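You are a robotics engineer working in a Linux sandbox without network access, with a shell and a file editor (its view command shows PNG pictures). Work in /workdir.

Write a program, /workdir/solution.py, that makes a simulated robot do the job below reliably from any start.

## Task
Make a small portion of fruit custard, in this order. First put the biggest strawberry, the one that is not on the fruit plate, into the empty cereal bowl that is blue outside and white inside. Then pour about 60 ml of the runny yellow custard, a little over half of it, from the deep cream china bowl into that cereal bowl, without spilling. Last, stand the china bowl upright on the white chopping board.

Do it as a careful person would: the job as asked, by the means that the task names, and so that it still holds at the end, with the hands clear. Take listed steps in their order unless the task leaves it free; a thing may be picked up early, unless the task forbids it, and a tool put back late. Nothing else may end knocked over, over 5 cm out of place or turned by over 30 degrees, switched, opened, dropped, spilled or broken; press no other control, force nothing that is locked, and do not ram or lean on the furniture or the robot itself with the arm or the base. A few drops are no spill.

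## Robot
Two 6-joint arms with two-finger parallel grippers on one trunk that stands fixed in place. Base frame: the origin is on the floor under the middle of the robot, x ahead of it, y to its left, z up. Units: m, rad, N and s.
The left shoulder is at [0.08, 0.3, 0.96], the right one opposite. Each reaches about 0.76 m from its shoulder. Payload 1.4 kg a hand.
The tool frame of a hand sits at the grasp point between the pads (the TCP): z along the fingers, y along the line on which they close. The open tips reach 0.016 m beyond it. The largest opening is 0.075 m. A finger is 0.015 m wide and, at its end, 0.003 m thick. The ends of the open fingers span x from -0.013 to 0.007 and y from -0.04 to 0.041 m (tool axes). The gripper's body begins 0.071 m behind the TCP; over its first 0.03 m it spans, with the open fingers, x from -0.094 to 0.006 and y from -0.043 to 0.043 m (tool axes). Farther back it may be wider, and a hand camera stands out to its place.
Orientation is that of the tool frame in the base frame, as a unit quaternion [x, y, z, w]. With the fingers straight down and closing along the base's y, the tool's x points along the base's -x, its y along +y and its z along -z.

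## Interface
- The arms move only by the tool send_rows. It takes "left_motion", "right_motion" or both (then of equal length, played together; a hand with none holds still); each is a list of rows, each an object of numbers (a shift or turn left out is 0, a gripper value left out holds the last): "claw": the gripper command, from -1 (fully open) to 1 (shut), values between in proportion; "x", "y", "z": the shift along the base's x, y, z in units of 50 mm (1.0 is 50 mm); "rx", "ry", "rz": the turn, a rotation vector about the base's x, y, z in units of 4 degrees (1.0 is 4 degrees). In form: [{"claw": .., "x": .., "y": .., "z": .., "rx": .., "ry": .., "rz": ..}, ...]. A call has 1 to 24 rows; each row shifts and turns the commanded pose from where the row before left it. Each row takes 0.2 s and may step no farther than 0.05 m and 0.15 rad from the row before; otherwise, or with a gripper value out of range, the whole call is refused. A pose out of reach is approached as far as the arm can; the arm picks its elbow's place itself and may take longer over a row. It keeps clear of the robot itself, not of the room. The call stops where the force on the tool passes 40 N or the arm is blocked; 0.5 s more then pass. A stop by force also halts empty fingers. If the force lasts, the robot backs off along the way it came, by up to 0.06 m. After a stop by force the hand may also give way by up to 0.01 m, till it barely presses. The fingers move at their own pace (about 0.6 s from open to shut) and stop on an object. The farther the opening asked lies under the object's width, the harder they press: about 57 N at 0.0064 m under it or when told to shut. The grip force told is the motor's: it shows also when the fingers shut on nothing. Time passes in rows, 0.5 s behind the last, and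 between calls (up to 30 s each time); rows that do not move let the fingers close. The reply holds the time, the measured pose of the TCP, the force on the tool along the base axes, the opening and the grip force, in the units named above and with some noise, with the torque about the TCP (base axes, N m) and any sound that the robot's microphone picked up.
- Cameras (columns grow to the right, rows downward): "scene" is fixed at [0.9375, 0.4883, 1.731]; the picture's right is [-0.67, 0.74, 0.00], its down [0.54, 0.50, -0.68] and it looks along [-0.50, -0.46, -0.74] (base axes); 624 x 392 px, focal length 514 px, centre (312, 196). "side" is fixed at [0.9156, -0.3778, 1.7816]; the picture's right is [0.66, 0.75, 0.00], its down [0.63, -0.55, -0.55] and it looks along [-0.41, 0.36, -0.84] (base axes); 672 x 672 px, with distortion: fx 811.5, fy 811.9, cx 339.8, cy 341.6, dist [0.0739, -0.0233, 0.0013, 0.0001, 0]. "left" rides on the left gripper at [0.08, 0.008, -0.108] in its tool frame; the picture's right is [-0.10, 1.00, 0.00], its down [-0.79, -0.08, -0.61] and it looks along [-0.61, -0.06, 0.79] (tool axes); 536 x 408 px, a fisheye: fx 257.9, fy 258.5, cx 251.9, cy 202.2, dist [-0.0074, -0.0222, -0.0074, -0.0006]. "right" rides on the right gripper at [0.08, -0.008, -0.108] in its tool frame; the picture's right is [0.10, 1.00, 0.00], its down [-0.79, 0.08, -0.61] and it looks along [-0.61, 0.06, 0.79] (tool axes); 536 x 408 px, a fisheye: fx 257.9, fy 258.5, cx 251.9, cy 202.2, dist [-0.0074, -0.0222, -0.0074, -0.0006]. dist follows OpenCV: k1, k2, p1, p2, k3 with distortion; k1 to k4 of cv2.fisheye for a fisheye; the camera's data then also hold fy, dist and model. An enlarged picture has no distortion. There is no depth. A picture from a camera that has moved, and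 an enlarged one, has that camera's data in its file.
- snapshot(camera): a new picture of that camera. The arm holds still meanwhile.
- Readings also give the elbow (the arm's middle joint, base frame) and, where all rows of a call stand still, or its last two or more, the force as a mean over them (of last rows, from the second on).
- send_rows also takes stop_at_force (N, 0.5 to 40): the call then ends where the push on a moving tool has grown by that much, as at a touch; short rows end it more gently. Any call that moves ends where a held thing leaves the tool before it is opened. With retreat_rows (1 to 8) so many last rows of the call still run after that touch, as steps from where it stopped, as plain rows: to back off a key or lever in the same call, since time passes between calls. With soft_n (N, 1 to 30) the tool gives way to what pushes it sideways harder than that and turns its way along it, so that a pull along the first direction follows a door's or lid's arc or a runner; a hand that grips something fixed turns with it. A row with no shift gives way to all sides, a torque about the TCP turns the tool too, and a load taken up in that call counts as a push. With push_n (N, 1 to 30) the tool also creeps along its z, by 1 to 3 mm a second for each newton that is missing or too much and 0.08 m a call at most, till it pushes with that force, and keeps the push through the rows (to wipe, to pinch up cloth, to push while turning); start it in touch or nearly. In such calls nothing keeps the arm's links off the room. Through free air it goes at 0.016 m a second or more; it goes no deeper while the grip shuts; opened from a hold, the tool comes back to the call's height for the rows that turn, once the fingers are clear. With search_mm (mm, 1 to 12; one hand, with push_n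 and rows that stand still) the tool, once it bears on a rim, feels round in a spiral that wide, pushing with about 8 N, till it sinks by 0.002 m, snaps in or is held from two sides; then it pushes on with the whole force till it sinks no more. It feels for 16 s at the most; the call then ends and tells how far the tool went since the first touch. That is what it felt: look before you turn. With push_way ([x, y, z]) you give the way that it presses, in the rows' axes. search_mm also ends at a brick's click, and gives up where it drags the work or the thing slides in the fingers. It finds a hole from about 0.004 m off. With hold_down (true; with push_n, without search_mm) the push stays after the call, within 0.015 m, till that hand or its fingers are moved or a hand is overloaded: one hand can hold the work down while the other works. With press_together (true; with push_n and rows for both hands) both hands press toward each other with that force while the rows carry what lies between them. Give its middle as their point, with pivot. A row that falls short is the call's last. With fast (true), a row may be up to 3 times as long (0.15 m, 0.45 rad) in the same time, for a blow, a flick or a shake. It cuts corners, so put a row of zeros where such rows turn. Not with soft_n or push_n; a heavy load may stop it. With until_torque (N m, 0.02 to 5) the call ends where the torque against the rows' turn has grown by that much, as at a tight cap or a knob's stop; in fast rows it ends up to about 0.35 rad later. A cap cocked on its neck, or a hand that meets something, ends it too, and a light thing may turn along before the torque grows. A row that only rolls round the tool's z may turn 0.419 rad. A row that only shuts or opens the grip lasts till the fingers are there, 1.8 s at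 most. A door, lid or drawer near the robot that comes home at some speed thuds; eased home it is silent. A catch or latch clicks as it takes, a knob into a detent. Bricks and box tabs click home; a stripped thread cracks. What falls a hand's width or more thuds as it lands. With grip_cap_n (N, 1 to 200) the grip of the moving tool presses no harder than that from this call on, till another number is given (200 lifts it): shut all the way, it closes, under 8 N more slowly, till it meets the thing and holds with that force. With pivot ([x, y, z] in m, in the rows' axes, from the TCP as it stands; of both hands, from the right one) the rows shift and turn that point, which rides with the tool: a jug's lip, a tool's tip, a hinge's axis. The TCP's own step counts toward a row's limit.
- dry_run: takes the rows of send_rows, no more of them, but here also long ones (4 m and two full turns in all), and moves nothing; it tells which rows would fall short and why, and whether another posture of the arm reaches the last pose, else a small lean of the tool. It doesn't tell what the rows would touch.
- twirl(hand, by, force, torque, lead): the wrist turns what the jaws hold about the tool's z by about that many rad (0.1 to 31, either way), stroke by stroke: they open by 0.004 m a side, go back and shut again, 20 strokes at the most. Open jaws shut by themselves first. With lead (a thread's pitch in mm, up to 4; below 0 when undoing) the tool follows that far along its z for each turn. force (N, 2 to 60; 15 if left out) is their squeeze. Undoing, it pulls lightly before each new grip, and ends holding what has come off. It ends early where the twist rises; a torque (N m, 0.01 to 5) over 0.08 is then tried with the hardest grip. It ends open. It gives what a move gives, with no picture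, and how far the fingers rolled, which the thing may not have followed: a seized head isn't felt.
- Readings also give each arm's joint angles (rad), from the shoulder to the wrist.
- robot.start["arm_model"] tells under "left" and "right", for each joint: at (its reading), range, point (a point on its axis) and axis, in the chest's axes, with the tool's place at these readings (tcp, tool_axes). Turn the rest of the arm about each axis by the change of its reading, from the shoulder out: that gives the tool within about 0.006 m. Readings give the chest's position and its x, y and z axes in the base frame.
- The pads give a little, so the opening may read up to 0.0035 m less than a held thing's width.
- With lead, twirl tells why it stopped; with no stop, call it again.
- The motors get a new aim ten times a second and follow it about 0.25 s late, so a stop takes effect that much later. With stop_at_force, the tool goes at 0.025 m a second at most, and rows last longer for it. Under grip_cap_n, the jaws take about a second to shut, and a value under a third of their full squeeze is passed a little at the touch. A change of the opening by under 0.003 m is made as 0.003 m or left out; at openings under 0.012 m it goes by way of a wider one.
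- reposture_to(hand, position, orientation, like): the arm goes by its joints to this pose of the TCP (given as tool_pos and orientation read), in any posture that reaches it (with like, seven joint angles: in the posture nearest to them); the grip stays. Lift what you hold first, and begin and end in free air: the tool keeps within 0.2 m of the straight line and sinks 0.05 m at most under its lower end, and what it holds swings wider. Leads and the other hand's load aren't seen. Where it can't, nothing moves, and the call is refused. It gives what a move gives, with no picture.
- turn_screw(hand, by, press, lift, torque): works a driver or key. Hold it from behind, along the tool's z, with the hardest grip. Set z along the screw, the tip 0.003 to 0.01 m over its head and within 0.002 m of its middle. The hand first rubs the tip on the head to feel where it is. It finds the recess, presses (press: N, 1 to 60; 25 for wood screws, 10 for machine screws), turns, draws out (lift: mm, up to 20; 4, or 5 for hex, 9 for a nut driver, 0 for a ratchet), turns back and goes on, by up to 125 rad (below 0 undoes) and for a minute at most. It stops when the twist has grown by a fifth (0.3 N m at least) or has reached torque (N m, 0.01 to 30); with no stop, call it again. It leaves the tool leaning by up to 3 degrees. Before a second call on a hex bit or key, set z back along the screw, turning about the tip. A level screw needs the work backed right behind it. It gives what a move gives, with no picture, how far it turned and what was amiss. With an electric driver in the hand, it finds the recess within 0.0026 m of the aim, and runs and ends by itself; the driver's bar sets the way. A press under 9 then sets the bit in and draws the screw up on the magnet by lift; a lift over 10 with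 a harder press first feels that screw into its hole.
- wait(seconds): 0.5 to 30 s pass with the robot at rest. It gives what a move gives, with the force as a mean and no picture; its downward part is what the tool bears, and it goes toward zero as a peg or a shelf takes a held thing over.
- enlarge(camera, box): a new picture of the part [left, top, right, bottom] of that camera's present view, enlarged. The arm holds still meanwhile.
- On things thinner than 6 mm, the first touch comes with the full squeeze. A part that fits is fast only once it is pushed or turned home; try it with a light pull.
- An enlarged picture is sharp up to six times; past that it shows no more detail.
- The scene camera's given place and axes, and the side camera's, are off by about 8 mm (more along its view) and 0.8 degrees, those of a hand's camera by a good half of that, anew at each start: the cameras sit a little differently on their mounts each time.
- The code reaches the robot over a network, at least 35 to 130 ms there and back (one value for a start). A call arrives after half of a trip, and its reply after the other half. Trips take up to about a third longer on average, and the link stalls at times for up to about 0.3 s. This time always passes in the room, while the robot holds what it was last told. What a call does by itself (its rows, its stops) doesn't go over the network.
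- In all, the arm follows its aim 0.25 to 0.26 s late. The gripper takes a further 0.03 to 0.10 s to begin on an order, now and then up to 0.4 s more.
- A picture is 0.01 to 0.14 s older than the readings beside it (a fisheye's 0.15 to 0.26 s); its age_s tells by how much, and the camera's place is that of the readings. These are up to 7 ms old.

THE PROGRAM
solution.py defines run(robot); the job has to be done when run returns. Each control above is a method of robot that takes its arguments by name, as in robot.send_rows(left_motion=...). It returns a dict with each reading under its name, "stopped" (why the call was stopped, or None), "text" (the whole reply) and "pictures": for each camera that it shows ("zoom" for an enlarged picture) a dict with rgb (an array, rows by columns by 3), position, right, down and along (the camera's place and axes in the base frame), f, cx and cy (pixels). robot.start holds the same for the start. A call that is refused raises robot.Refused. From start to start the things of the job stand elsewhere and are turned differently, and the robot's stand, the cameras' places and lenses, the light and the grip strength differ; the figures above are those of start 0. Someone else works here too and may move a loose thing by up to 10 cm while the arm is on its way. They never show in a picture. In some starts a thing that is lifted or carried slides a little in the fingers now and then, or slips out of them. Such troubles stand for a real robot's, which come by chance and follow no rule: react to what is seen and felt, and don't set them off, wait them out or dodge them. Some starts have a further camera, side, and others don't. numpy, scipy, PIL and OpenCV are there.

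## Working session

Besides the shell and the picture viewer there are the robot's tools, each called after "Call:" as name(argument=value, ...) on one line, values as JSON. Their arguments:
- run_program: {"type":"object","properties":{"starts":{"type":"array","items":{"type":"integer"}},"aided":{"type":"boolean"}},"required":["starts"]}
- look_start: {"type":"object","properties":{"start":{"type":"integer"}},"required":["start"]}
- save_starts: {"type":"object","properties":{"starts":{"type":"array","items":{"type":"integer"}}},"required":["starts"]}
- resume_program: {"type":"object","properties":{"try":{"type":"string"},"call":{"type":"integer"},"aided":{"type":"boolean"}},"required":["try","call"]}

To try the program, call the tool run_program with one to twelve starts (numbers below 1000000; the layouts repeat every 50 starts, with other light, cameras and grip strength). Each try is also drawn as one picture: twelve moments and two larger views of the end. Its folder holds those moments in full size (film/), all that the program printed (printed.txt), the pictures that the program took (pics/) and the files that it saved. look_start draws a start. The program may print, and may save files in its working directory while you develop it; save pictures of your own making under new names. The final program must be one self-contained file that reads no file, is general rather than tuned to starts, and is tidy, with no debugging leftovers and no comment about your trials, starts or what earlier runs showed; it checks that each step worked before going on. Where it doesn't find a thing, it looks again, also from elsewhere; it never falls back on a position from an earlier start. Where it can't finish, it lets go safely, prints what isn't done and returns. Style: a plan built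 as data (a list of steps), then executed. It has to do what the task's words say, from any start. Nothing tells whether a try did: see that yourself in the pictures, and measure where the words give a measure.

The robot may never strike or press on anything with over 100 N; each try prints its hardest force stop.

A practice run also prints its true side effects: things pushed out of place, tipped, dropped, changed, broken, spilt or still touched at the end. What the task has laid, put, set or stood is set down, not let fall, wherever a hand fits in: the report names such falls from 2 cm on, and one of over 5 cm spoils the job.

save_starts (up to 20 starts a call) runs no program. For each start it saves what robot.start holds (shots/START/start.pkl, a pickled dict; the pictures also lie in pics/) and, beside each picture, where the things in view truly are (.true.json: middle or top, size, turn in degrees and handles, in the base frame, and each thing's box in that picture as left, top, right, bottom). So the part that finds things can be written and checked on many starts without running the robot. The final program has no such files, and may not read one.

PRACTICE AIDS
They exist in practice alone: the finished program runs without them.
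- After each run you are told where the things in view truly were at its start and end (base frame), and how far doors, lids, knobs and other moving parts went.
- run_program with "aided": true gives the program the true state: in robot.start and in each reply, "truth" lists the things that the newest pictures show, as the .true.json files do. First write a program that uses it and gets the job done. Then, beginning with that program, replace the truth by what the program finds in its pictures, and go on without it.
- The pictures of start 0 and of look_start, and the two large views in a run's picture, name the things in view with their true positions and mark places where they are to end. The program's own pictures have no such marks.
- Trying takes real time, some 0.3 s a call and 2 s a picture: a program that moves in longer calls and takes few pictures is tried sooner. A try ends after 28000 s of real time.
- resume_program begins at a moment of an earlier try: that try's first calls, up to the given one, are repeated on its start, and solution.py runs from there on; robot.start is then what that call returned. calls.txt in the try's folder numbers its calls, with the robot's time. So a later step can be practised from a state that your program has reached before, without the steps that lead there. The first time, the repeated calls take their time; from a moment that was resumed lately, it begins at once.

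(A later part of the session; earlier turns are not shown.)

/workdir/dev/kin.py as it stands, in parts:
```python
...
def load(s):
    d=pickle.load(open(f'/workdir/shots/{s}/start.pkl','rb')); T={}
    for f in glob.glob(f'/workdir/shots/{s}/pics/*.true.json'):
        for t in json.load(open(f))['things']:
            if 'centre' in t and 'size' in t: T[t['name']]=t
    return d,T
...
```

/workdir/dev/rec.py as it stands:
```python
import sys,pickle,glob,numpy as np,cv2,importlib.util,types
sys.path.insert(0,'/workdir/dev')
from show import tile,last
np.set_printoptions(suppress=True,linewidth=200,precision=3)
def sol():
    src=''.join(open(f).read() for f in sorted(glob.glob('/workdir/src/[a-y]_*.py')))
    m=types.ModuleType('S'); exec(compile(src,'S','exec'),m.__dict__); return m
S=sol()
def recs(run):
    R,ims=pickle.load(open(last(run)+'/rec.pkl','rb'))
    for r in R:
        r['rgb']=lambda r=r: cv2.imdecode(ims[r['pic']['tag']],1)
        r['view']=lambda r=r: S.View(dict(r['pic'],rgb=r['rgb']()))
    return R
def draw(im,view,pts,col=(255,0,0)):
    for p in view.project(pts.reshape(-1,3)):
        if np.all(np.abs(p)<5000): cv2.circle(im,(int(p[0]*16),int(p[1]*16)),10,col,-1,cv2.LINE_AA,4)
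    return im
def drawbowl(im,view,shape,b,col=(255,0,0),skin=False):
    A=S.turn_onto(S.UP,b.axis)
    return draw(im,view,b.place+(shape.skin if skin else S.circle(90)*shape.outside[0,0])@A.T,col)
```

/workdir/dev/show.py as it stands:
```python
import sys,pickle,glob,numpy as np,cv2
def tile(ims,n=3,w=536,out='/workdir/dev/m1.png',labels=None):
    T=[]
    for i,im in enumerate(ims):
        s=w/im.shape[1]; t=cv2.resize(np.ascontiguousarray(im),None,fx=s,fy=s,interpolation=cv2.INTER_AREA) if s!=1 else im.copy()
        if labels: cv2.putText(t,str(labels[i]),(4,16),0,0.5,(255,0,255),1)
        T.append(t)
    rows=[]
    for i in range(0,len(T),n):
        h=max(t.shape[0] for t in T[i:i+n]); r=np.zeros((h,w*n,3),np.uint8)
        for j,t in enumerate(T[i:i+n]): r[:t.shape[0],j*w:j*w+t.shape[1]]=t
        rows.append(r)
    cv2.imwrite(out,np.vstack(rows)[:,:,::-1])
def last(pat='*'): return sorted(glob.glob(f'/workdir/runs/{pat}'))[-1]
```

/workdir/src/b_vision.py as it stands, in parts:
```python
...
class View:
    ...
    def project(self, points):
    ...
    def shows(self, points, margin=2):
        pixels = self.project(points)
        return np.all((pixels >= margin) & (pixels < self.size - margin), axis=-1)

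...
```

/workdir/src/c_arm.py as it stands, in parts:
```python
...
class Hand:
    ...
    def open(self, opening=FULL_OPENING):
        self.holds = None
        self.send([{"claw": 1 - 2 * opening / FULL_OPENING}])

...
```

```bash
cd /workdir; sed -n '/STEP pour/,$p' runs/009_start4/log.txt | cut -c1-220 | grep -v "level_by.*left\|fit_cereal\|find_cereal.*left"
```

```text
  63.9 STEP pour 60 ml of custard into the cereal bowl call 35
  65.2   swing (calls 36-36) right at [276.4 -297.5 1011.2] dq [ 0.   -0.01 -0.    0.   -0.   -0.01]
  65.2      find_china 037_scene [480.9 -342.1 962.4] tilt 0.9 sup 1.00 err [-14.1 -10.1 11.4] truetilt 0
  65.2      find_china 038_side [496.4 -341.8 975.5] tilt 0.6 sup 1.00 err [1.4 -9.8 24.5] truetilt 0
  65.2   before open [276.4 -297.5 1011.2] w 0.0488  TRUE big straw [609.0 -141.0 926.0] tilt 0  TRUE china [495.0 -332.0 926.0] tilt 0  TRUE cereal bowl [592.0 -145.0 934.0] tilt 0
  67.3     china_grip_pose [457.9 -376.3 946.2] pitch 57 roll 16 rel [-27.7 -43.8 -4.8]
  70.1   swing (calls 40-40) right at [430.3 -368.9 1016.3] dq [ 0.    0.   -0.01  0.03 -0.01 -0.  ]
  70.8   settle (calls 41-41) right to [430.4 -371.0 1016.2] miss [0.2 -0.7 0.5] [-0.1 -0.   0. ] elbow 2.31
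  70.8      fit_china 042_right [491.7 -333.4 963.2] tilt 2.3 sup 0.96 err [-3.3 -1.4 12.2] truetilt 0
  70.8   level_by (calls 43-42) right lean [ 2.6  1.6 -2.8] place [493.2 -335.0 963.7]
  70.8     china_grip_pose [465.2 -378.6 958.9] pitch 57 roll 16 rel [-27.9 -43.7 -4.8]
  73.1   settle (calls 43-44) right to [461.8 -378.0 993.9] miss [0.4 -1.1 0.1] [-0.3 -0.2 -0.5] elbow 2.25
  73.1      fit_china 045_right [494.9 -334.5 964.4] tilt 0.2 sup 0.97 err [-0.1 -2.5 13.4] truetilt 0
  73.1   level_by (calls 46-45) right lean [ 2.7  1.6 -2.9] place [494.8 -334.6 964.2]
  73.1     china_grip_pose [466.9 -378.3 959.4] pitch 57 roll 16 rel [-27.9 -43.7 -4.8]
  74.0   settle (calls 46-46) right to [463.5 -377.6 994.4] miss [0.0 0.1 0.9] [ 0.  -0.2  0.1] elbow 2.25
  76.5   settle (calls 47-48) right to [466.9 -378.3 959.4] miss [1.0 -0.0 0.9] [ 0.1 -0.2  0.2] elbow 2.33
  78.5   shut (calls 49-49) right at [468.3 -378.8 959.9] width 0.0051 force 53.1 TRUE big straw [609.0 -141.0 926.0] tilt 0 TRUE china [498.0 -333.0 926.0] tilt 0
  80.8      fit_china 051_right [475.5 -332.5 966.7] tilt 11.6 sup 0.81 err [4.5 -1.5 12.7] truetilt 7
  80.8   feel_china (calls 51-51) slid True grip [8.6 49.9 8.2] [-0.84   0.298 -0.454] w 0.0051
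  83.7   settle (calls 52-53) right to [436.8 -372.5 1034.1] miss [0.0 -1.0 2.2] [-0.2 -0.1  0. ] elbow 2.30
  89.7   settle (calls 56-57) right to [603.0 -255.5 1032.8] miss [-0.1 1.1 0.1] [-0.  -0.3  0.2] elbow 1.71
  89.7      fit_china 058_right [613.7 -204.0 1036.2] tilt 5.9 sup 0.73 err [-5.3 1.0 14.2] truetilt 5
  89.7   feel_china (calls 58-58) slid True grip [9.0 50.1 9.1] [-0.786  0.308 -0.536] w 0.0051
  89.7      find_china 061_left None
  89.7   X aim Trouble('the left hand does not see the china bowl')
  94.8   settle (calls 64-66) right to [603.1 -257.4 1034.4] miss [-0.2 -1.4 -2.4] [ 0.1  0.3 -0.2] elbow 1.57
  94.8      fit_china 067_right [612.5 -209.1 1037.5] tilt 1.3 sup 0.66 err [-2.5 -4.1 15.5] truetilt 2
  94.8   feel_china (calls 67-67) slid False grip [9.0 50.1 9.1] [-0.786  0.308 -0.536] w 0.0051
  94.8      find_china 070_left None
  94.8   X aim Trouble('the left hand does not see the china bowl')
  98.2   settle (calls 73-73) right to [602.8 -256.7 1033.9] miss [-0.1 0.4 -2.0] [ 0.1  0.2 -0. ] elbow 1.57
  98.2      fit_china 074_right [612.4 -206.4 1037.4] tilt 2.1 sup 0.70 err [-2.6 -1.4 15.4] truetilt 2
  98.2   feel_china (calls 74-74) slid False grip [9.0 50.1 9.1] [-0.786  0.308 -0.536] w 0.0051
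  98.2      find_china 077_left [620.0 -206.3 1017.7] tilt 1.2 sup 0.77 err [5.0 -1.3 -4.3] truetilt 2
 102.1   settle (calls 78-79) right to [596.8 -255.8 1052.2] miss [0.0 0.0 1.7] [-0.3 -0.1 -0.1] elbow 1.54
 102.1   aim (calls 71-79) target [596.3 -154.3 985.6] yaw 63 lip 45 lean [ 2.5  2.2 -2.2] TRUE cereal bowl [592.0 -145.0 934.0] tilt 0
 104.7      find_china 081_left [614.8 -206.7 1036.8] tilt 0.7 sup 0.81 err [5.8 -0.7 -5.2] truetilt 0
 104.7      custard_in 081_left 112.42029009693572
 104.7 CHINA_ML before 112.42029009693572
 107.5   tip (calls 82-82) to 17.0 read 17.3 TRUE china [631.0 -203.0 1024.0] tilt 16
 108.3   settle (calls 83-83) right to [614.4 -248.1 1063.5] miss [-0.7 -0.5 -1.6] [-1.   0.3  0.3] elbow 1.62
 112.6   tip (calls 84-84) to 36.0 read 36.1 TRUE china [633.0 -203.0 1018.0] tilt 35
 118.2   tip (calls 87-87) to 25.0 read 26.6 TRUE china [627.0 -201.0 1027.0] tilt 26
 120.7      custard_in 090_left 59.025329683411385
 123.8      custard_in 093_left 59.025329683411385
 123.8   read_portion (calls 88-93) POURED 59.0
 127.1   tip (calls 94-94) to 0.0 read 1.5 TRUE china [605.0 -203.0 1025.0] tilt 1
 130.7      find_china 096_left [611.4 -204.6 1045.4] tilt 2.4 sup 0.80 err [6.4 -0.6 -4.6] truetilt 1
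 130.7      custard_in 096_left 71.70158371679788
 130.7 CHINA_ML after 71.70158371679788
 130.7 STEP result True
 130.7 STEP stand the china bowl on the chopping board call 96
 135.7   swing (calls 97-97) left at [249.5 406.3 1010.1] dq [-0.01  0.01 -0.01 -0.   -0.01 -0.01]
 135.7      find_board 098_scene [488.0 232.0 912.0] tilt 90.0 sup 1.00 err [-4.0 5.0 0.0] truetilt 0
 135.7      find_board 099_side [484.0 236.0 912.0] tilt 90.0 sup 1.19 err [-8.0 9.0 0.0] truetilt 0
 135.7      fit_china 100_right [604.9 -205.9 1064.5] tilt 0.9 sup 0.69 err [-1.1 -1.9 13.5] truetilt 1
 135.7   feel_china (calls 100-100) slid False grip [9.0 50.1 9.1] [-0.786  0.308 -0.536] w 0.0050
 135.7     china_stand_pose [495.3 112.4 959.5] pitch 58 roll 18 rel 
 145.5   settle (calls 101-103) right to [472.4 90.7 1034.5] miss [1.2 -0.9 -0.5] [-0.  -0.1  0.1] elbow 1.46
 145.5      find_china 104_scene None
 145.5      find_china 105_side None
 145.5      find_board 106_scene [544.0 144.0 912.0] tilt 90.0 sup 0.32 err [52.0 -83.0 0.0] truetilt 0
 145.5      find_board 107_side [484.0 236.0 912.0] tilt 90.0 sup 0.88 err [-8.0 9.0 0.0] truetilt 0
 145.5      fit_china 108_right [459.6 139.8 1036.4] tilt 2.5 sup 0.69 err [-5.4 3.8 15.4] truetilt 3
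 145.5   feel_china (calls 108-108) slid False grip [9.0 50.1 9.1] [-0.786  0.308 -0.536] w 0.0047
 145.5     china_stand_pose [493.5 114.4 959.5] pitch 58 roll 18 rel 
 151.7   settle (calls 110-110) right to [493.5 114.4 989.5] miss [-0.2 0.2 1.4] [ 0.1 -0.   0.1] elbow 1.41
 160.0   touch_down (calls 111-118) z-h 15.6 TRUE china [494.0 173.0 940.0] tilt 8
 160.0   before open [501.2 123.8 975.1] w 0.0047  TRUE big straw [609.0 -141.0 926.0] tilt 0  TRUE china [494.0 173.0 940.0] tilt 8  TRUE cereal bowl [592.0 -145.0 934.0] tilt 0
 163.9   settle (calls 120-121) right to [498.9 121.2 1010.1] miss [0.1 0.5 2.0] [ 0.   0.3 -0. ] elbow 1.43
 170.2   swing (calls 123-123) right at [249.4 -407.1 1010.5] dq [-0.01  0.   -0.01  0.01  0.01 -0.01]
 170.2      find_china 124_scene None
 170.2      find_china 125_side [490.2 178.8 968.7] tilt 0.6 sup 0.76 err [-7.8 3.8 5.7] truetilt 0
 170.2      find_board 125_side [484.0 240.0 912.0] tilt 90.0 sup 0.84 err [-8.0 13.0 0.0] truetilt 0
 170.2 STEP result True
 170.2 STEP clear the hands call 125
 172.9   swing (calls 126-126) right at [274.4 -298.0 1009.9] dq [-0.01 -0.    0.    0.01 -0.01  0.  ]
 174.5   swing (calls 127-127) left at [275.8 300.7 1010.1] dq [ 0.    0.01 -0.01  0.   -0.    0.  ]
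 174.5 STEP result True
 174.5 cpu 34
```

View /workdir/runs/009_start3/film.png

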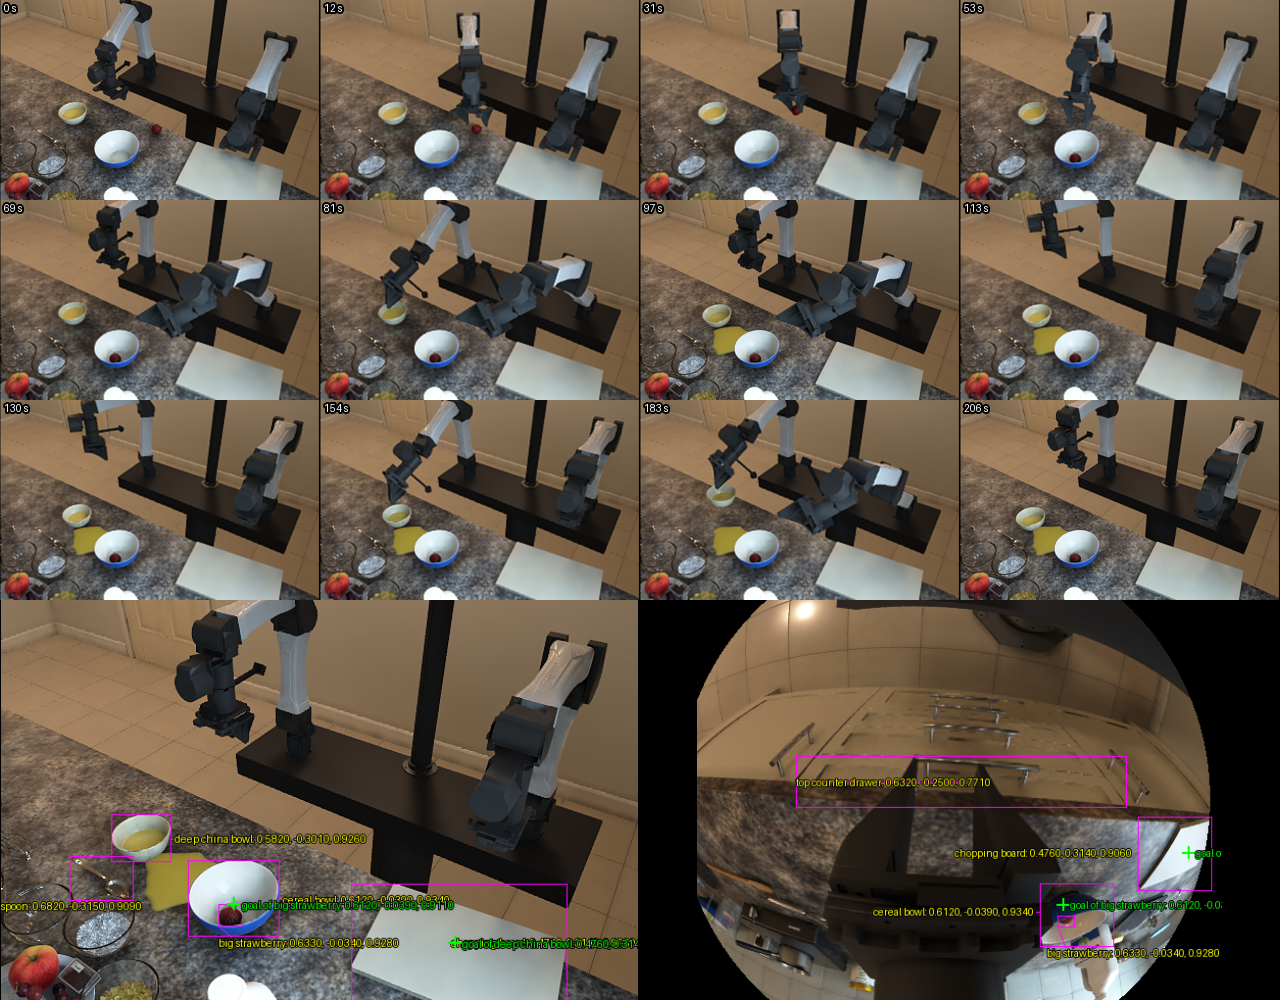

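```bash
cd /workdir; grep "call 58" runs/009_start3/log.txt; sed -n 50,62p runs/009_start3/calls.txt | cut -c1-300; free -m; cat /sys/fs/cgroup/memory.max 2>/dev/null
```

```text
  93.6    ! call 58 stopped in row 12 (right hand): the held thing left the tool; the commanded pose is now the measured one ['stopped in row 12 (right hand): the held thing left the tool; the commanded pose is now the measured one']
50 80.7 s send_rows
51 81.6 s send_rows
52 83.8 s send_rows
53 86.2 s send_rows
54 86.3 s snapshot
55 88.7 s send_rows
56 88.8 s snapshot
57 89.3 s enlarge
58 93.6 s send_rows
59 96.4 s send_rows
60 96.6 s snapshot
61 96.7 s snapshot
62 101.6 s send_rows
               total        used        free      shared  buff/cache   available
Mem:            3984         343        3556          13         303        3641
Swap:              0           0           0
```

```bash
cd /workdir; cat > solution.py <<'EOF'
import numpy as np, pickle
def run(robot):
    print(list(robot.start))
    r=robot.wait(seconds=0.5); print(r['text'])
    ims=[]
    for i in range(12):
        r=robot.send_rows(right_motion=[dict(x=0.12,y=0.2,z=0.025,rz=0.3)]*2)
        p=robot.snapshot(camera='right'); ims.append(p['pictures']['right']['rgb'])
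        t=[t for t in p.get('truth',[]) if 'china' in t['name'] and 'centre' in t]
        print(i,r['time_s'],r['stopped'],r['right_tool_pos'],r['right_width'],r['right_gripper_force'],t and (t[0]['centre'],t[0].get('tilt'), np.round(np.array(t[0]['centre'])-r['right_tool_pos'],4)))
        if r['stopped']: break
    pickle.dump(ims,open('ims.pkl','wb'))
EOF
```

```text
(no output)
```

Call:
resume_program(try="009_start3", call=57, aided=true)

```text
start 3: the program ran to its end; ended at 96 s after 9 calls; force stops 0; side effects: spilled 39 ml or g; something was spilt; picture: runs/010_start3/film.png
truly, at the start (base frame, m): big strawberry middle [0.428, -0.006, 0.918], turned 68.0 degrees; cereal bowl middle [0.612, -0.039, 0.934], turned -104.0 degrees; deep china bowl middle [0.554, -0.32, 0.926], turned 128.0 degrees; chopping board top [0.476, 0.314, 0.912], turned 98.0 degrees; chopping board middle [0.476, 0.314, 0.906], turned 98.0 degrees; top counter drawer middle [0.632, -0.25, 0.771], slid to 0.0 (shut 0.0, open 0.475); spoon middle [0.682, -0.315, 0.909], turned 85.0 degrees; kitchen scale tare button middle [0.708, 0.289, 0.919], slid to -0.0 (shut 0.0, open 0.002); baking cupboard door middle [0.434, 0.363, 0.506], turned to 0.0 degrees (shut 0.0, open 108.0); second counter drawer middle [0.632, -0.25, 0.629], slid to 0.0 (shut 0.0, open 0.475)
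truly, at the end (base frame, m): big strawberry middle [0.633, -0.034, 0.928], turned 79.0 degrees; cereal bowl middle [0.612, -0.039, 0.934], turned -104.0 degrees; deep china bowl middle [0.551, -0.309, 0.926], turned 122.0 degrees; chopping board top [0.476, 0.314, 0.912], turned 98.0 degrees; spoon middle [0.682, -0.315, 0.909], turned 85.0 degrees; lid middle [0.838, 0.168, 1.139], turned -24.0 degrees; glass sugar bowl middle [0.77, -0.188, 0.926], turned -90.0 degrees; milk bottle middle [0.838, 0.168, 1.021], turned -24.0 degrees; fluted glass bowl middle [0.809, -0.293, 0.928], turned -90.0 degrees; top counter drawer middle [0.632, -0.25, 0.771], slid to 0.0 (shut 0.0, open 0.475); kitchen scale tare button middle [0.708, 0.289, 0.919], slid to -0.0 (shut 0.0, open 0.002); smoked glass bowl middle [0.839, -0.058, 0.926], turned -90.0 degrees; saffron box lid middle [0.847, -0.149, 0.93], turned -92.0 degrees; saffron box middle [0.846, -0.148, 0.925], turned -92.0 degrees; fluted glass bowl middle [0.85, -0.425, 0.928], turned -83.0 degrees; apple middle [0.88, -0.202, 0.944], turned -90.0 degrees
truly, parts that move: top counter drawer slides from 0 (shut) to 475 (open) mm: 0 at the start, 0 to 0 on the way, 0 at the end; kitchen scale tare button slides from 0 (shut) to 2 (open) mm: -0 at the start, -0 to -0 on the way, -0 at the end; baking cupboard door turns from 0 (shut) to 108 (open) degrees: 0 at the start, 0 to 0 on the way, 0 at the end; second counter drawer slides from 0 (shut) to 475 (open) mm: 0 at the start, 0 to 0 on the way, 0 at the end
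['stopped', 'text', 'time_s', 'left_tool_pos', 'left_orientation', 'left_wrist_force', 'left_ft_torque', 'left_width', 'left_gripper_force', 'left_joint angles', 'left_elbow', 'right_tool_pos', 'right_orientation', 'right_wrist_force', 'right_ft_torque', 'right_width', 'right_gripper_force', 'right_joint angles', 'right_elbow', 'chest position', 'chest axes', '2.49 times; it has an f, cx and cy of its own', 'truth', 'pictures', 'arm_model']
time_s: 90.5
left_tool_pos: [0.6084, 0.0739, 1.1664]
left_orientation: [-0.567, 0.655, -0.499, -0.025]
left_wrist_force: [-5.5, -0.1, -2.9]
left_mean force: [-5.22, 0.45, -2.92]
left_ft_torque: [0.02, -0.04, 0.05]
left_width: 0.0
left_gripper_force: 0.1
left_joint angles: [0.169, 0.747, 0.0, 0.588, 0.899, 0.948, 1.906]
left_elbow: [0.2572, 0.2661, 1.1541]
right_tool_pos: [0.4941, -0.3634, 1.0313]
right_orientation: [0.295, 0.815, -0.003, 0.499]
right_wrist_force: [0.2, 0.2, -4.5]
right_mean force: [0.59, -0.25, -4.89]
right_ft_torque: [-0.11, -0.01, -0.03]
right_width: 0.0055
right_gripper_force: 33.2
right_joint angles: [-0.11, -0.068, 0.0, 2.016, 0.162, 1.78, 0.464]
right_elbow: [0.0618, -0.3001, 1.2231]
chest position: [-0.0002, -0.0, 0.9598]
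chest axes: [[1.0, 0.0, 0.0], [0.0, 1.0, 0.0], [0.0, 0.0, 1.0]]
0 91.5 None [0.5044, -0.3446, 1.0418] 0.0052 31.6 ([0.536, -0.305, 1.015], 9, array([ 0.0316,  0.0396, -0.0268]))
1 92.7 None [0.5162, -0.326, 1.0419] 0.0052 31.4 ([0.546, -0.286, 1.016], 9, array([ 0.0298,  0.04  , -0.0259]))
2 93.9 None [0.5283, -0.3062, 1.0454] 0.0052 31.4 ([0.557, -0.265, 1.019], 9, array([ 0.0287,  0.0412, -0.0264]))
3 96.2 stopped in row 2 (right hand): the held thing left the tool; the commanded pose is now the measured one [0.5498, -0.2849, 1.0646] 0.0 44.4 ([0.551, -0.309, 0.926], 0, array([ 0.0012, -0.0241, -0.1386]))
```

```bash
cd /workdir; python -c "
import sys; sys.path.insert(0,'dev')
from show import *
from PIL import Image
ims=pickle.load(open('runs/010_start3/ims.pkl','rb'))
import glob
fs=sorted(glob.glob('runs/009_start3/pics/*right.png')); print(fs)
a=[np.array(Image.open(f).convert('RGB')) for f in fs[6:7]]+ims
tile([i[30:290,170:470] for i in a],3,600)
"
```

```text
['runs/009_start3/pics/000_right.png', 'runs/009_start3/pics/008_right.png', 'runs/009_start3/pics/012_right.png', 'runs/009_start3/pics/028_right.png', 'runs/009_start3/pics/058_right.png', 'runs/009_start3/pics/060_right.png', 'runs/009_start3/pics/068_right.png', 'runs/009_start3/pics/103_right.png', 'runs/009_start3/pics/109_right.png', 'runs/009_start3/pics/111_right.png', 'runs/009_start3/pics/120_right.png', 'runs/009_start3/pics/129_right.png']
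```

View /workdir/dev/m1.png

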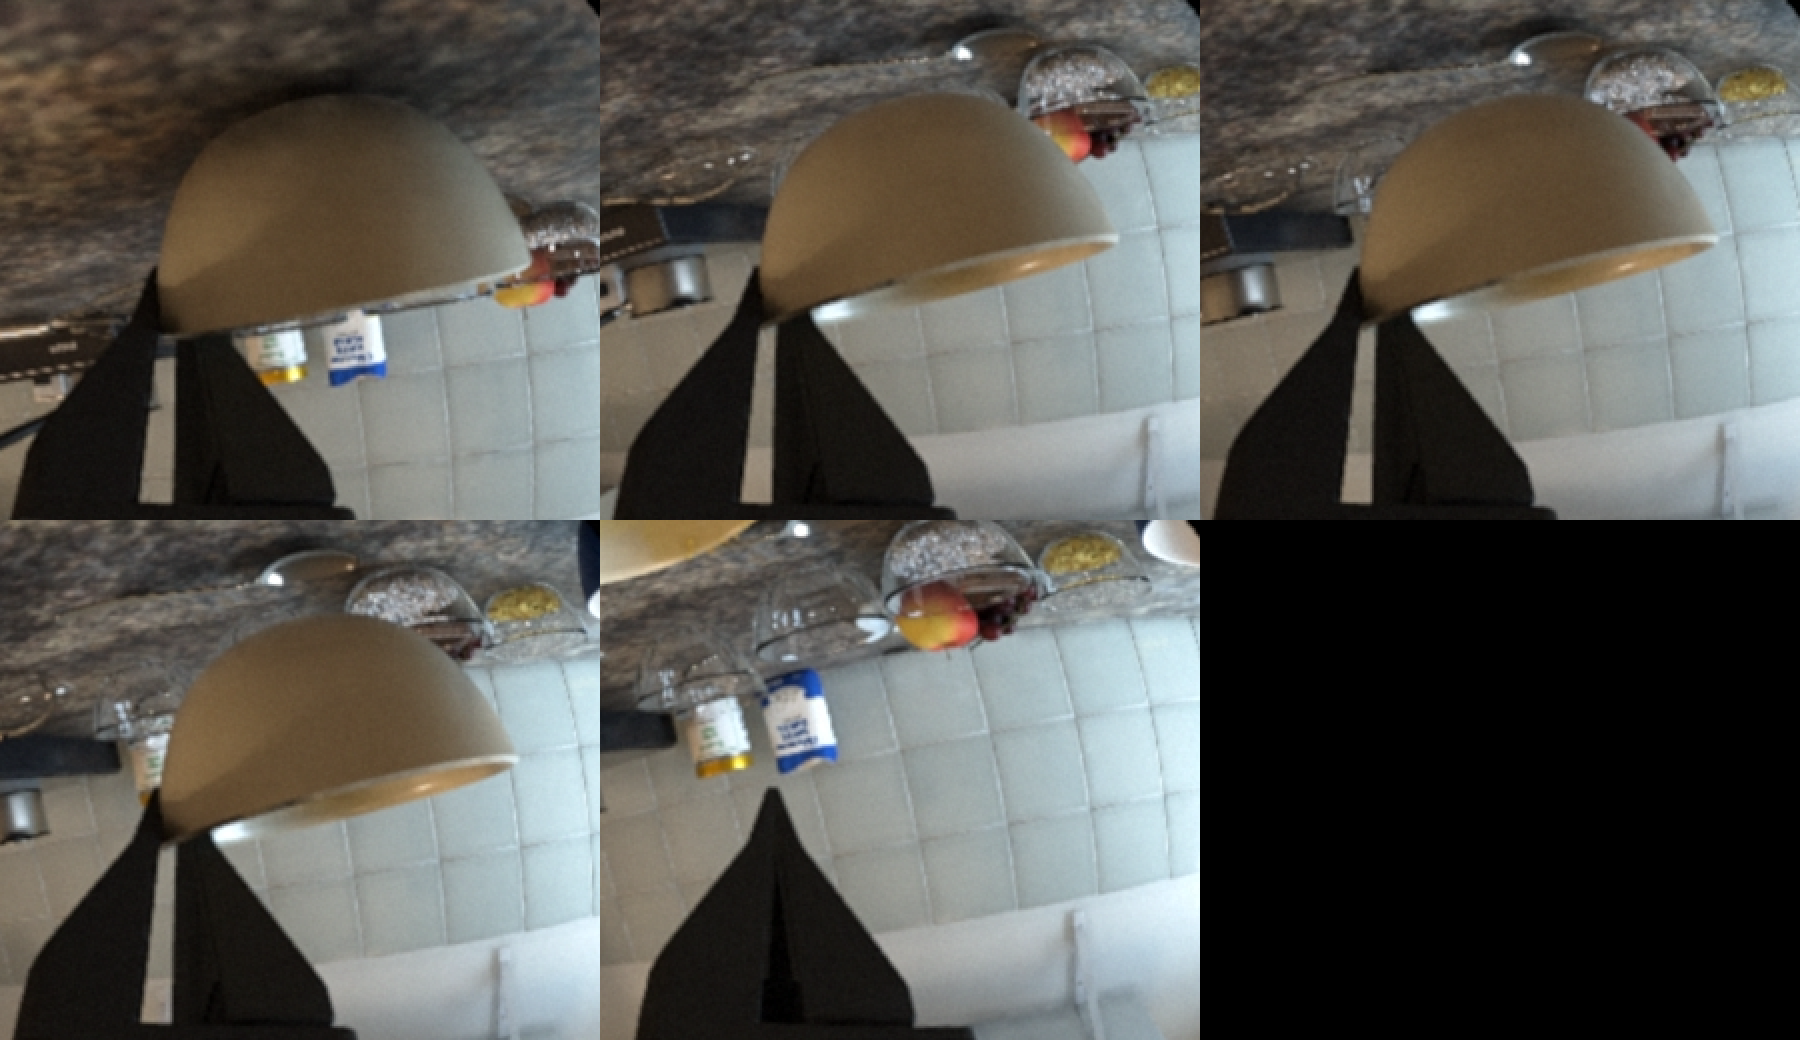

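```bash
cd /workdir; cat > dev/exp_grip.py <<'EOF'
import numpy as np, pickle
from scipy.spatial.transform import Rotation as Rot
def run(robot):
    ims=[]
    def look(tag,r):
        p=robot.snapshot(camera='right'); ims.append(p['pictures']['right']['rgb'])
        t=[t for t in p.get('truth',[]) if 'china' in t['name'] and 'centre' in t]
        A=Rot.from_quat(r['right_orientation']).as_matrix()
        print(tag,r['time_s'],r['stopped'],r['right_tool_pos'],r['right_width'],r['right_gripper_force'],t and (t[0].get('tilt'), np.round(1000*(np.array(t[0]['centre'])-r['right_tool_pos'])@A,0)))
    r=robot.start; goal=np.array(r['right_tool_pos'])+[0.28*DEPTH*0.5,0.28*DEPTH*0.87,-DEPTH]
    for i in range(3):
        d=(goal-r['right_tool_pos'])/0.05
        r=robot.send_rows(right_motion=[dict(x=d[0],y=d[1],z=d[2])])
    r=robot.send_rows(right_motion=[dict(claw=1.0),{},{}],grip_cap_n=FORCE); look('shut',r)
    for i in range(4):
        r=robot.send_rows(right_motion=[dict(z=0.11,x=-0.03)]*4); look('up',r)
    for i in range(9):
        r=robot.send_rows(right_motion=[dict(x=0.06,y=0.2,z=0.015,rz=0.3)]*3); look(i,r)
        if r['stopped']: break
    pickle.dump(ims,open('ims.pkl','wb'))
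EOF
(cat dev/exp_grip.py; echo "DEPTH=0.0;FORCE=200") > solution.py
```

```text
(no output)
```

Call:
resume_program(try="009_start3", call=51, aided=true)

```text
start 3: the program ran to its end; ended at 98 s after 21 calls; force stops 0; side effects: spilled 44 ml or g; something was spilt; picture: runs/011_start3/film.png
truly, at the start (base frame, m): big strawberry middle [0.428, -0.006, 0.918], turned 68.0 degrees; cereal bowl middle [0.612, -0.039, 0.934], turned -104.0 degrees; deep china bowl middle [0.554, -0.32, 0.926], turned 128.0 degrees; chopping board top [0.476, 0.314, 0.912], turned 98.0 degrees; chopping board middle [0.476, 0.314, 0.906], turned 98.0 degrees; top counter drawer middle [0.632, -0.25, 0.771], slid to 0.0 (shut 0.0, open 0.475); spoon middle [0.682, -0.315, 0.909], turned 85.0 degrees; kitchen scale tare button middle [0.708, 0.289, 0.919], slid to -0.0 (shut 0.0, open 0.002); baking cupboard door middle [0.434, 0.363, 0.506], turned to 0.0 degrees (shut 0.0, open 108.0); second counter drawer middle [0.632, -0.25, 0.629], slid to 0.0 (shut 0.0, open 0.475)
truly, at the end (base frame, m): big strawberry middle [0.633, -0.034, 0.928], turned 79.0 degrees; cereal bowl middle [0.612, -0.039, 0.934], turned -104.0 degrees; deep china bowl middle [0.529, -0.269, 0.926], turned 123.0 degrees; chopping board top [0.476, 0.314, 0.912], turned 98.0 degrees; spoon middle [0.682, -0.315, 0.909], turned 85.0 degrees; lid middle [0.838, 0.168, 1.139], turned -24.0 degrees; glass sugar bowl middle [0.77, -0.188, 0.926], turned -90.0 degrees; top counter drawer middle [0.632, -0.25, 0.771], slid to 0.0 (shut 0.0, open 0.475); milk bottle middle [0.838, 0.168, 1.021], turned -24.0 degrees; fluted glass bowl middle [0.809, -0.293, 0.928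], turned -90.0 degrees; kitchen scale tare button middle [0.708, 0.289, 0.919], slid to -0.0 (shut 0.0, open 0.002); saffron box lid middle [0.847, -0.149, 0.93], turned -92.0 degrees; saffron box middle [0.846, -0.148, 0.925], turned -92.0 degrees; smoked glass bowl middle [0.839, -0.058, 0.926], turned -90.0 degrees; apple middle [0.88, -0.202, 0.944], turned -90.0 degrees; grape middle [0.875, -0.165, 0.914], turned -90.0 degrees
truly, parts that move: top counter drawer slides from 0 (shut) to 475 (open) mm: 0 at the start, 0 to 0 on the way, 0 at the end; kitchen scale tare button slides from 0 (shut) to 2 (open) mm: -0 at the start, -0 to -0 on the way, -0 at the end; baking cupboard door turns from 0 (shut) to 108 (open) degrees: 0 at the start, 0 to 0 on the way, 0 at the end; second counter drawer slides from 0 (shut) to 475 (open) mm: 0 at the start, 0 to 0 on the way, 0 at the end
shut 85.5 None [0.529, -0.3657, 0.9492] 0.0057 58.0 (0, array([31., 42., 20.]))
up 87.1 None [0.5177, -0.3641, 0.9526] 0.0057 57.5 (3, array([32., 42., 21.]))
up 88.6 None [0.5034, -0.3629, 0.9592] 0.0057 58.0 (7, array([33., 41., 21.]))
up 90.2 None [0.498, -0.3634, 0.9819] 0.0054 57.1 (5, array([31., 41., 25.]))
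up 91.8 None [0.4931, -0.3642, 1.0036] 0.0054 57.9 (5, array([32., 41., 25.]))
0 93.1 None [0.5006, -0.3372, 1.0137] 0.0054 58.3 (4, array([31., 40., 25.]))
1 94.5 None [0.5095, -0.3077, 1.0174] 0.0051 58.1 (4, array([29., 40., 28.]))
2 95.9 None [0.5186, -0.2794, 1.0179] 0.0051 57.7 (4, array([29., 40., 28.]))
3 97.9 stopped in row 3 (right hand): the held thing left the tool; the commanded pose is now the measured one [0.5341, -0.2496, 1.0354] 0.0 43.8 (0, array([ 81., -49.,  58.]))
```

```bash
cd /workdir; (cat dev/exp_grip.py; echo "DEPTH=0.010;FORCE=200") > solution.py
```

```text
(no output)
```

Call:
resume_program(try="009_start3", call=51, aided=true)

```text
start 3: the program ran to its end; ended at 104 s after 31 calls; force stops 0; side effects: slurry bowl is still touched; picture: runs/012_start3/film.png
truly, at the start (base frame, m): big strawberry middle [0.428, -0.006, 0.918], turned 68.0 degrees; cereal bowl middle [0.612, -0.039, 0.934], turned -104.0 degrees; deep china bowl middle [0.554, -0.32, 0.926], turned 128.0 degrees; chopping board top [0.476, 0.314, 0.912], turned 98.0 degrees; chopping board middle [0.476, 0.314, 0.906], turned 98.0 degrees; top counter drawer middle [0.632, -0.25, 0.771], slid to 0.0 (shut 0.0, open 0.475); spoon middle [0.682, -0.315, 0.909], turned 85.0 degrees; kitchen scale tare button middle [0.708, 0.289, 0.919], slid to -0.0 (shut 0.0, open 0.002); baking cupboard door middle [0.434, 0.363, 0.506], turned to 0.0 degrees (shut 0.0, open 108.0); second counter drawer middle [0.632, -0.25, 0.629], slid to 0.0 (shut 0.0, open 0.475)
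truly, at the end (base frame, m): big strawberry middle [0.633, -0.034, 0.928], turned 79.0 degrees; cereal bowl middle [0.612, -0.039, 0.934], turned -104.0 degrees; deep china bowl middle [0.573, -0.056, 1.005], turned 162.0 degrees; chopping board top [0.476, 0.314, 0.912], turned 98.0 degrees; glass sugar bowl middle [0.77, -0.188, 0.926], turned -90.0 degrees; spoon middle [0.682, -0.315, 0.909], turned 85.0 degrees; lid middle [0.838, 0.168, 1.139], turned -24.0 degrees; smoked glass bowl middle [0.839, -0.058, 0.926], turned -90.0 degrees; saffron box lid middle [0.847, -0.149, 0.93], turned -92.0 degrees; saffron box middle [0.846, -0.148, 0.925], turned -92.0 degrees; milk bottle middle [0.838, 0.168, 1.021], turned -24.0 degrees; grape middle [0.879, -0.112, 0.927], turned -90.0 degrees; fluted glass bowl middle [0.809, -0.293, 0.928], turned -90.0 degrees; grape middle [0.885, -0.134, 0.933], turned -90.0 degrees; grape middle [0.875, -0.165, 0.914], turned -90.0 degrees; grape middle [0.881, -0.131, 0.914], turned -90.0 degrees
truly, parts that move: top counter drawer slides from 0 (shut) to 475 (open) mm: 0 at the start, 0 to 0 on the way, 0 at the end; kitchen scale tare button slides from 0 (shut) to 2 (open) mm: -0 at the start, -0 to -0 on the way, -0 at the end; baking cupboard door turns from 0 (shut) to 108 (open) degrees: 0 at the start, 0 to 0 on the way, 0 at the end; second counter drawer slides from 0 (shut) to 475 (open) mm: 0 at the start, 0 to 0 on the way, 0 at the end
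shut 85.5 None [0.5307, -0.3627, 0.939] 0.0075 58.0 (1, array([23., 40., 11.]))
up 87.1 None [0.5195, -0.3618, 0.9414] 0.0074 57.9 (2, array([25., 39., 12.]))
up 88.6 None [0.5052, -0.3607, 0.9486] 0.0074 57.6 (5, array([25., 39., 12.]))
up 90.2 None [0.5004, -0.3608, 0.9709] 0.0074 57.7 (5, array([25., 39., 12.]))
up 91.8 None [0.4945, -0.3612, 0.9931] 0.0074 57.8 (5, array([25., 40., 11.]))
0 93.1 None [0.5015, -0.3333, 1.0032] 0.0074 57.7 (4, array([24., 38., 11.]))
1 94.5 None [0.5125, -0.3037, 1.0054] 0.0074 58.1 (4, array([24., 38., 12.]))
2 95.8 None [0.5201, -0.2747, 1.0066] 0.0074 57.9 (4, array([24., 38., 12.]))
3 97.2 None [0.5293, -0.2455, 1.0102] 0.0074 57.8 (4, array([25., 39., 11.]))
4 98.5 None [0.5389, -0.2168, 1.0139] 0.0074 58.2 (4, array([24., 38., 11.]))
5 100.0 None [0.5483, -0.1877, 1.0171] 0.0074 58.5 (4, array([25., 38., 12.]))
6 101.4 None [0.559, -0.1571, 1.019] 0.0074 58.0 (4, array([25., 37., 12.]))
7 102.8 None [0.5687, -0.1284, 1.0202] 0.0074 58.3 (4, array([25., 37., 12.]))
8 104.1 None [0.5784, -0.0983, 1.0225] 0.0073 57.4 (4, array([25., 37., 12.]))
```

```bash
cd /workdir; cat > dev/t22.py <<'EOF'
from rec import *
ims=[];lab=[]
for run in sys.argv[1:]:
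  for r in recs(run):
    if r['f']=='find_china' and r['out'] is None and r['truth'][0] is not None:
        v=r['view'](); im=r['rgb']().copy(); p=v.project(r['truth'][0])
        if v.size[0]!=v.size[1] or v.size[0]>600:
            if not v.shows(r['truth'][0]): continue
            im=cv2.getRectSubPix(im,(160,160),tuple(p))
        ims.append(im); lab.append(run[-7:]+' '+r['pic']['tag'])
tile(ims[:16],4,400,labels=lab)
EOF
cd dev; python t22.py 009_start4 009_start3
```

```text
(no output)
```

View /workdir/dev/m1.png

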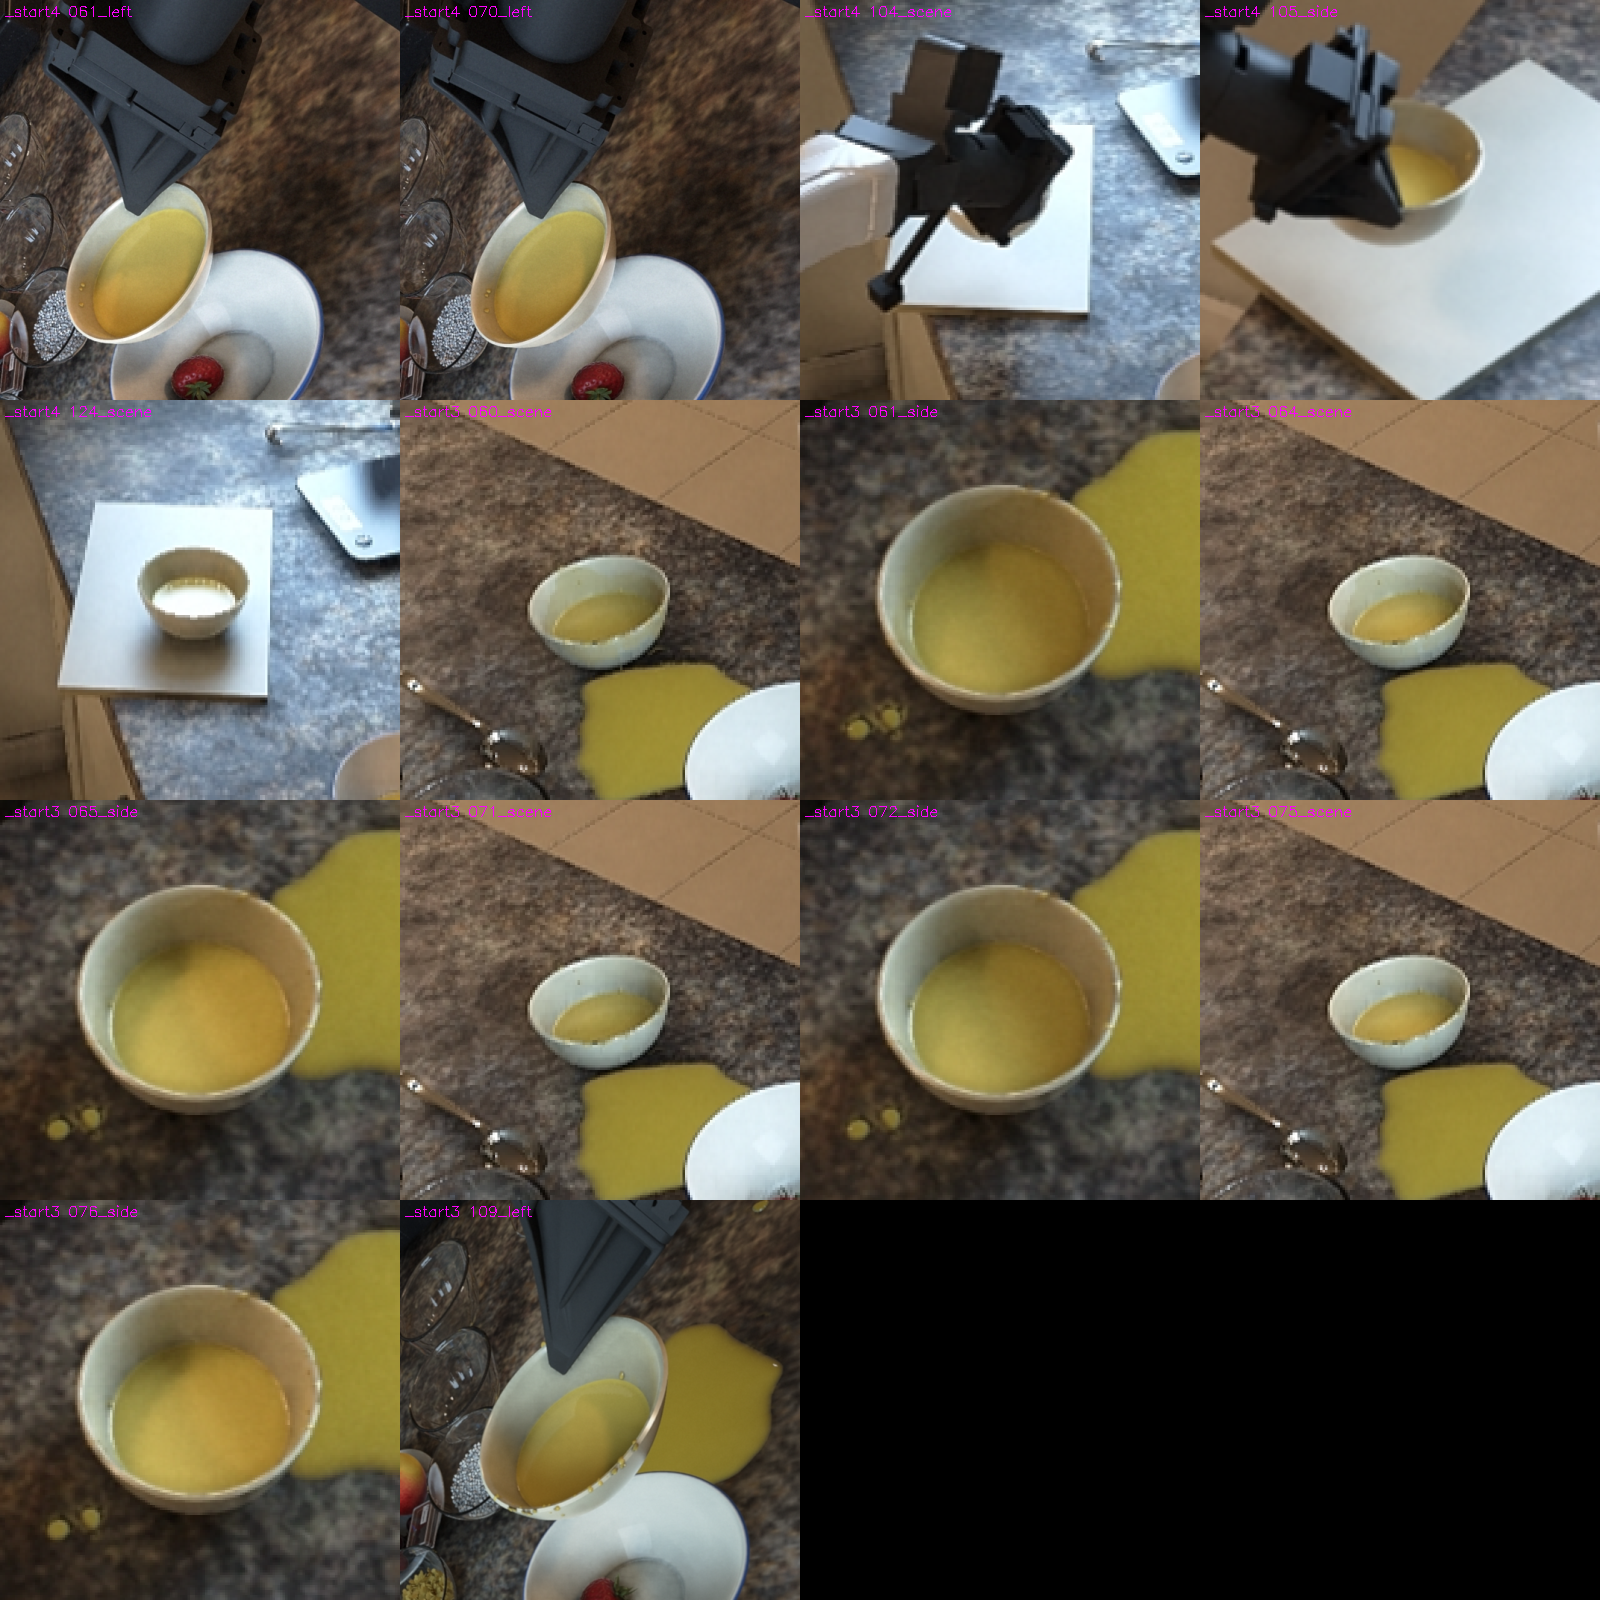

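```bash
cd /workdir; cat > dev/exp_dump.py <<'EOF'
import numpy as np
from scipy.spatial.transform import Rotation as Rot
def run(robot):
    r=robot.wait(seconds=0.5)
    p=np.array(r['right_tool_pos']); d=(np.array([0.50,-0.36,1.07])-p)/0.05/12
    r=robot.send_rows(right_motion=[dict(x=d[0],y=d[1],z=d[2])]*12)
    A=Rot.from_quat(r['right_orientation']).as_matrix(); a=np.arctan2(A[1,1],A[0,1])+np.radians(30)
    for i in range(2):
        r=robot.send_rows(right_motion=[dict(rx=-np.sin(a),ry=np.cos(a))]*13)
    r=robot.wait(seconds=6); p=robot.snapshot(camera='scene')
    print([(t['centre'],t.get('tilt')) for t in p.get('truth',[]) if 'china' in t['name'] and 'centre' in t])
EOF
cp dev/exp_dump.py solution.py
```

```text
(no output)
```

Call:
resume_program(try="009_start4", call=96, aided=true)

```text
start 4: the program ran to its end; ended at 148 s after 6 calls; force stops 0; side effects: slurry bowl tipped; spilled 68 ml or g; slurry bowl is still touched; something was spilt; picture: runs/013_start4/film.png
truly, at the start (base frame, m): big strawberry middle [0.422, -0.009, 0.918], turned -34.0 degrees; cereal bowl middle [0.592, -0.145, 0.934], turned -90.0 degrees; deep china bowl middle [0.495, -0.332, 0.926], turned 149.0 degrees; chopping board top [0.492, 0.227, 0.912], turned 69.0 degrees; chopping board middle [0.492, 0.227, 0.906], turned 69.0 degrees; top counter drawer middle [0.632, -0.3, 0.771], slid to 0.0 (shut 0.0, open 0.475); spoon middle [0.682, -0.365, 0.909], turned 85.0 degrees; baking cupboard door middle [0.434, 0.313, 0.506], turned to 0.0 degrees (shut 0.0, open 108.0); kitchen scale tare button middle [0.708, 0.239, 0.919], slid to -0.0 (shut 0.0, open 0.002); second counter drawer middle [0.632, -0.3, 0.629], slid to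 0.0 (shut 0.0, open 0.475)
truly, at the end (base frame, m): big strawberry middle [0.609, -0.141, 0.926], turned -17.0 degrees; cereal bowl middle [0.592, -0.145, 0.934], turned -90.0 degrees; deep china bowl middle [0.556, -0.372, 1.029], turned -147.0 degrees; chopping board top [0.492, 0.227, 0.912], turned 69.0 degrees; spoon middle [0.682, -0.365, 0.909], turned 85.0 degrees; glass sugar bowl middle [0.77, -0.238, 0.926], turned -90.0 degrees; lid middle [0.838, 0.118, 1.139], turned -24.0 degrees; fluted glass bowl middle [0.809, -0.343, 0.928], turned -90.0 degrees; top counter drawer middle [0.632, -0.3, 0.771], slid to 0.0 (shut 0.0, open 0.475); milk bottle middle [0.838, 0.118, 1.021], turned -24.0 degrees; fluted glass bowl middle [0.85, -0.475, 0.928], turned -83.0 degrees; smoked glass bowl middle [0.839, -0.108, 0.926], turned -90.0 degrees; saffron box lid middle [0.847, -0.199, 0.93], turned -92.0 degrees; saffron box middle [0.846, -0.198, 0.925], turned -92.0 degrees; apple middle [0.88, -0.252, 0.944], turned -90.0 degrees; whisk middle [0.725, -0.63, 0.927], turned 86.0 degrees
truly, parts that move: top counter drawer slides from 0 (shut) to 475 (open) mm: 0 at the start, 0 to 0 on the way, 0 at the end; baking cupboard door turns from 0 (shut) to 108 (open) degrees: 0 at the start, 0 to 0 on the way, 0 at the end; kitchen scale tare button slides from 0 (shut) to 2 (open) mm: -0 at the start, -0 to -0 on the way, -0 at the end; second counter drawer slides from 0 (shut) to 475 (open) mm: 0 at the start, 0 to 0 on the way, 0 at the end
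[([0.556, -0.372, 1.029], 100)]
```

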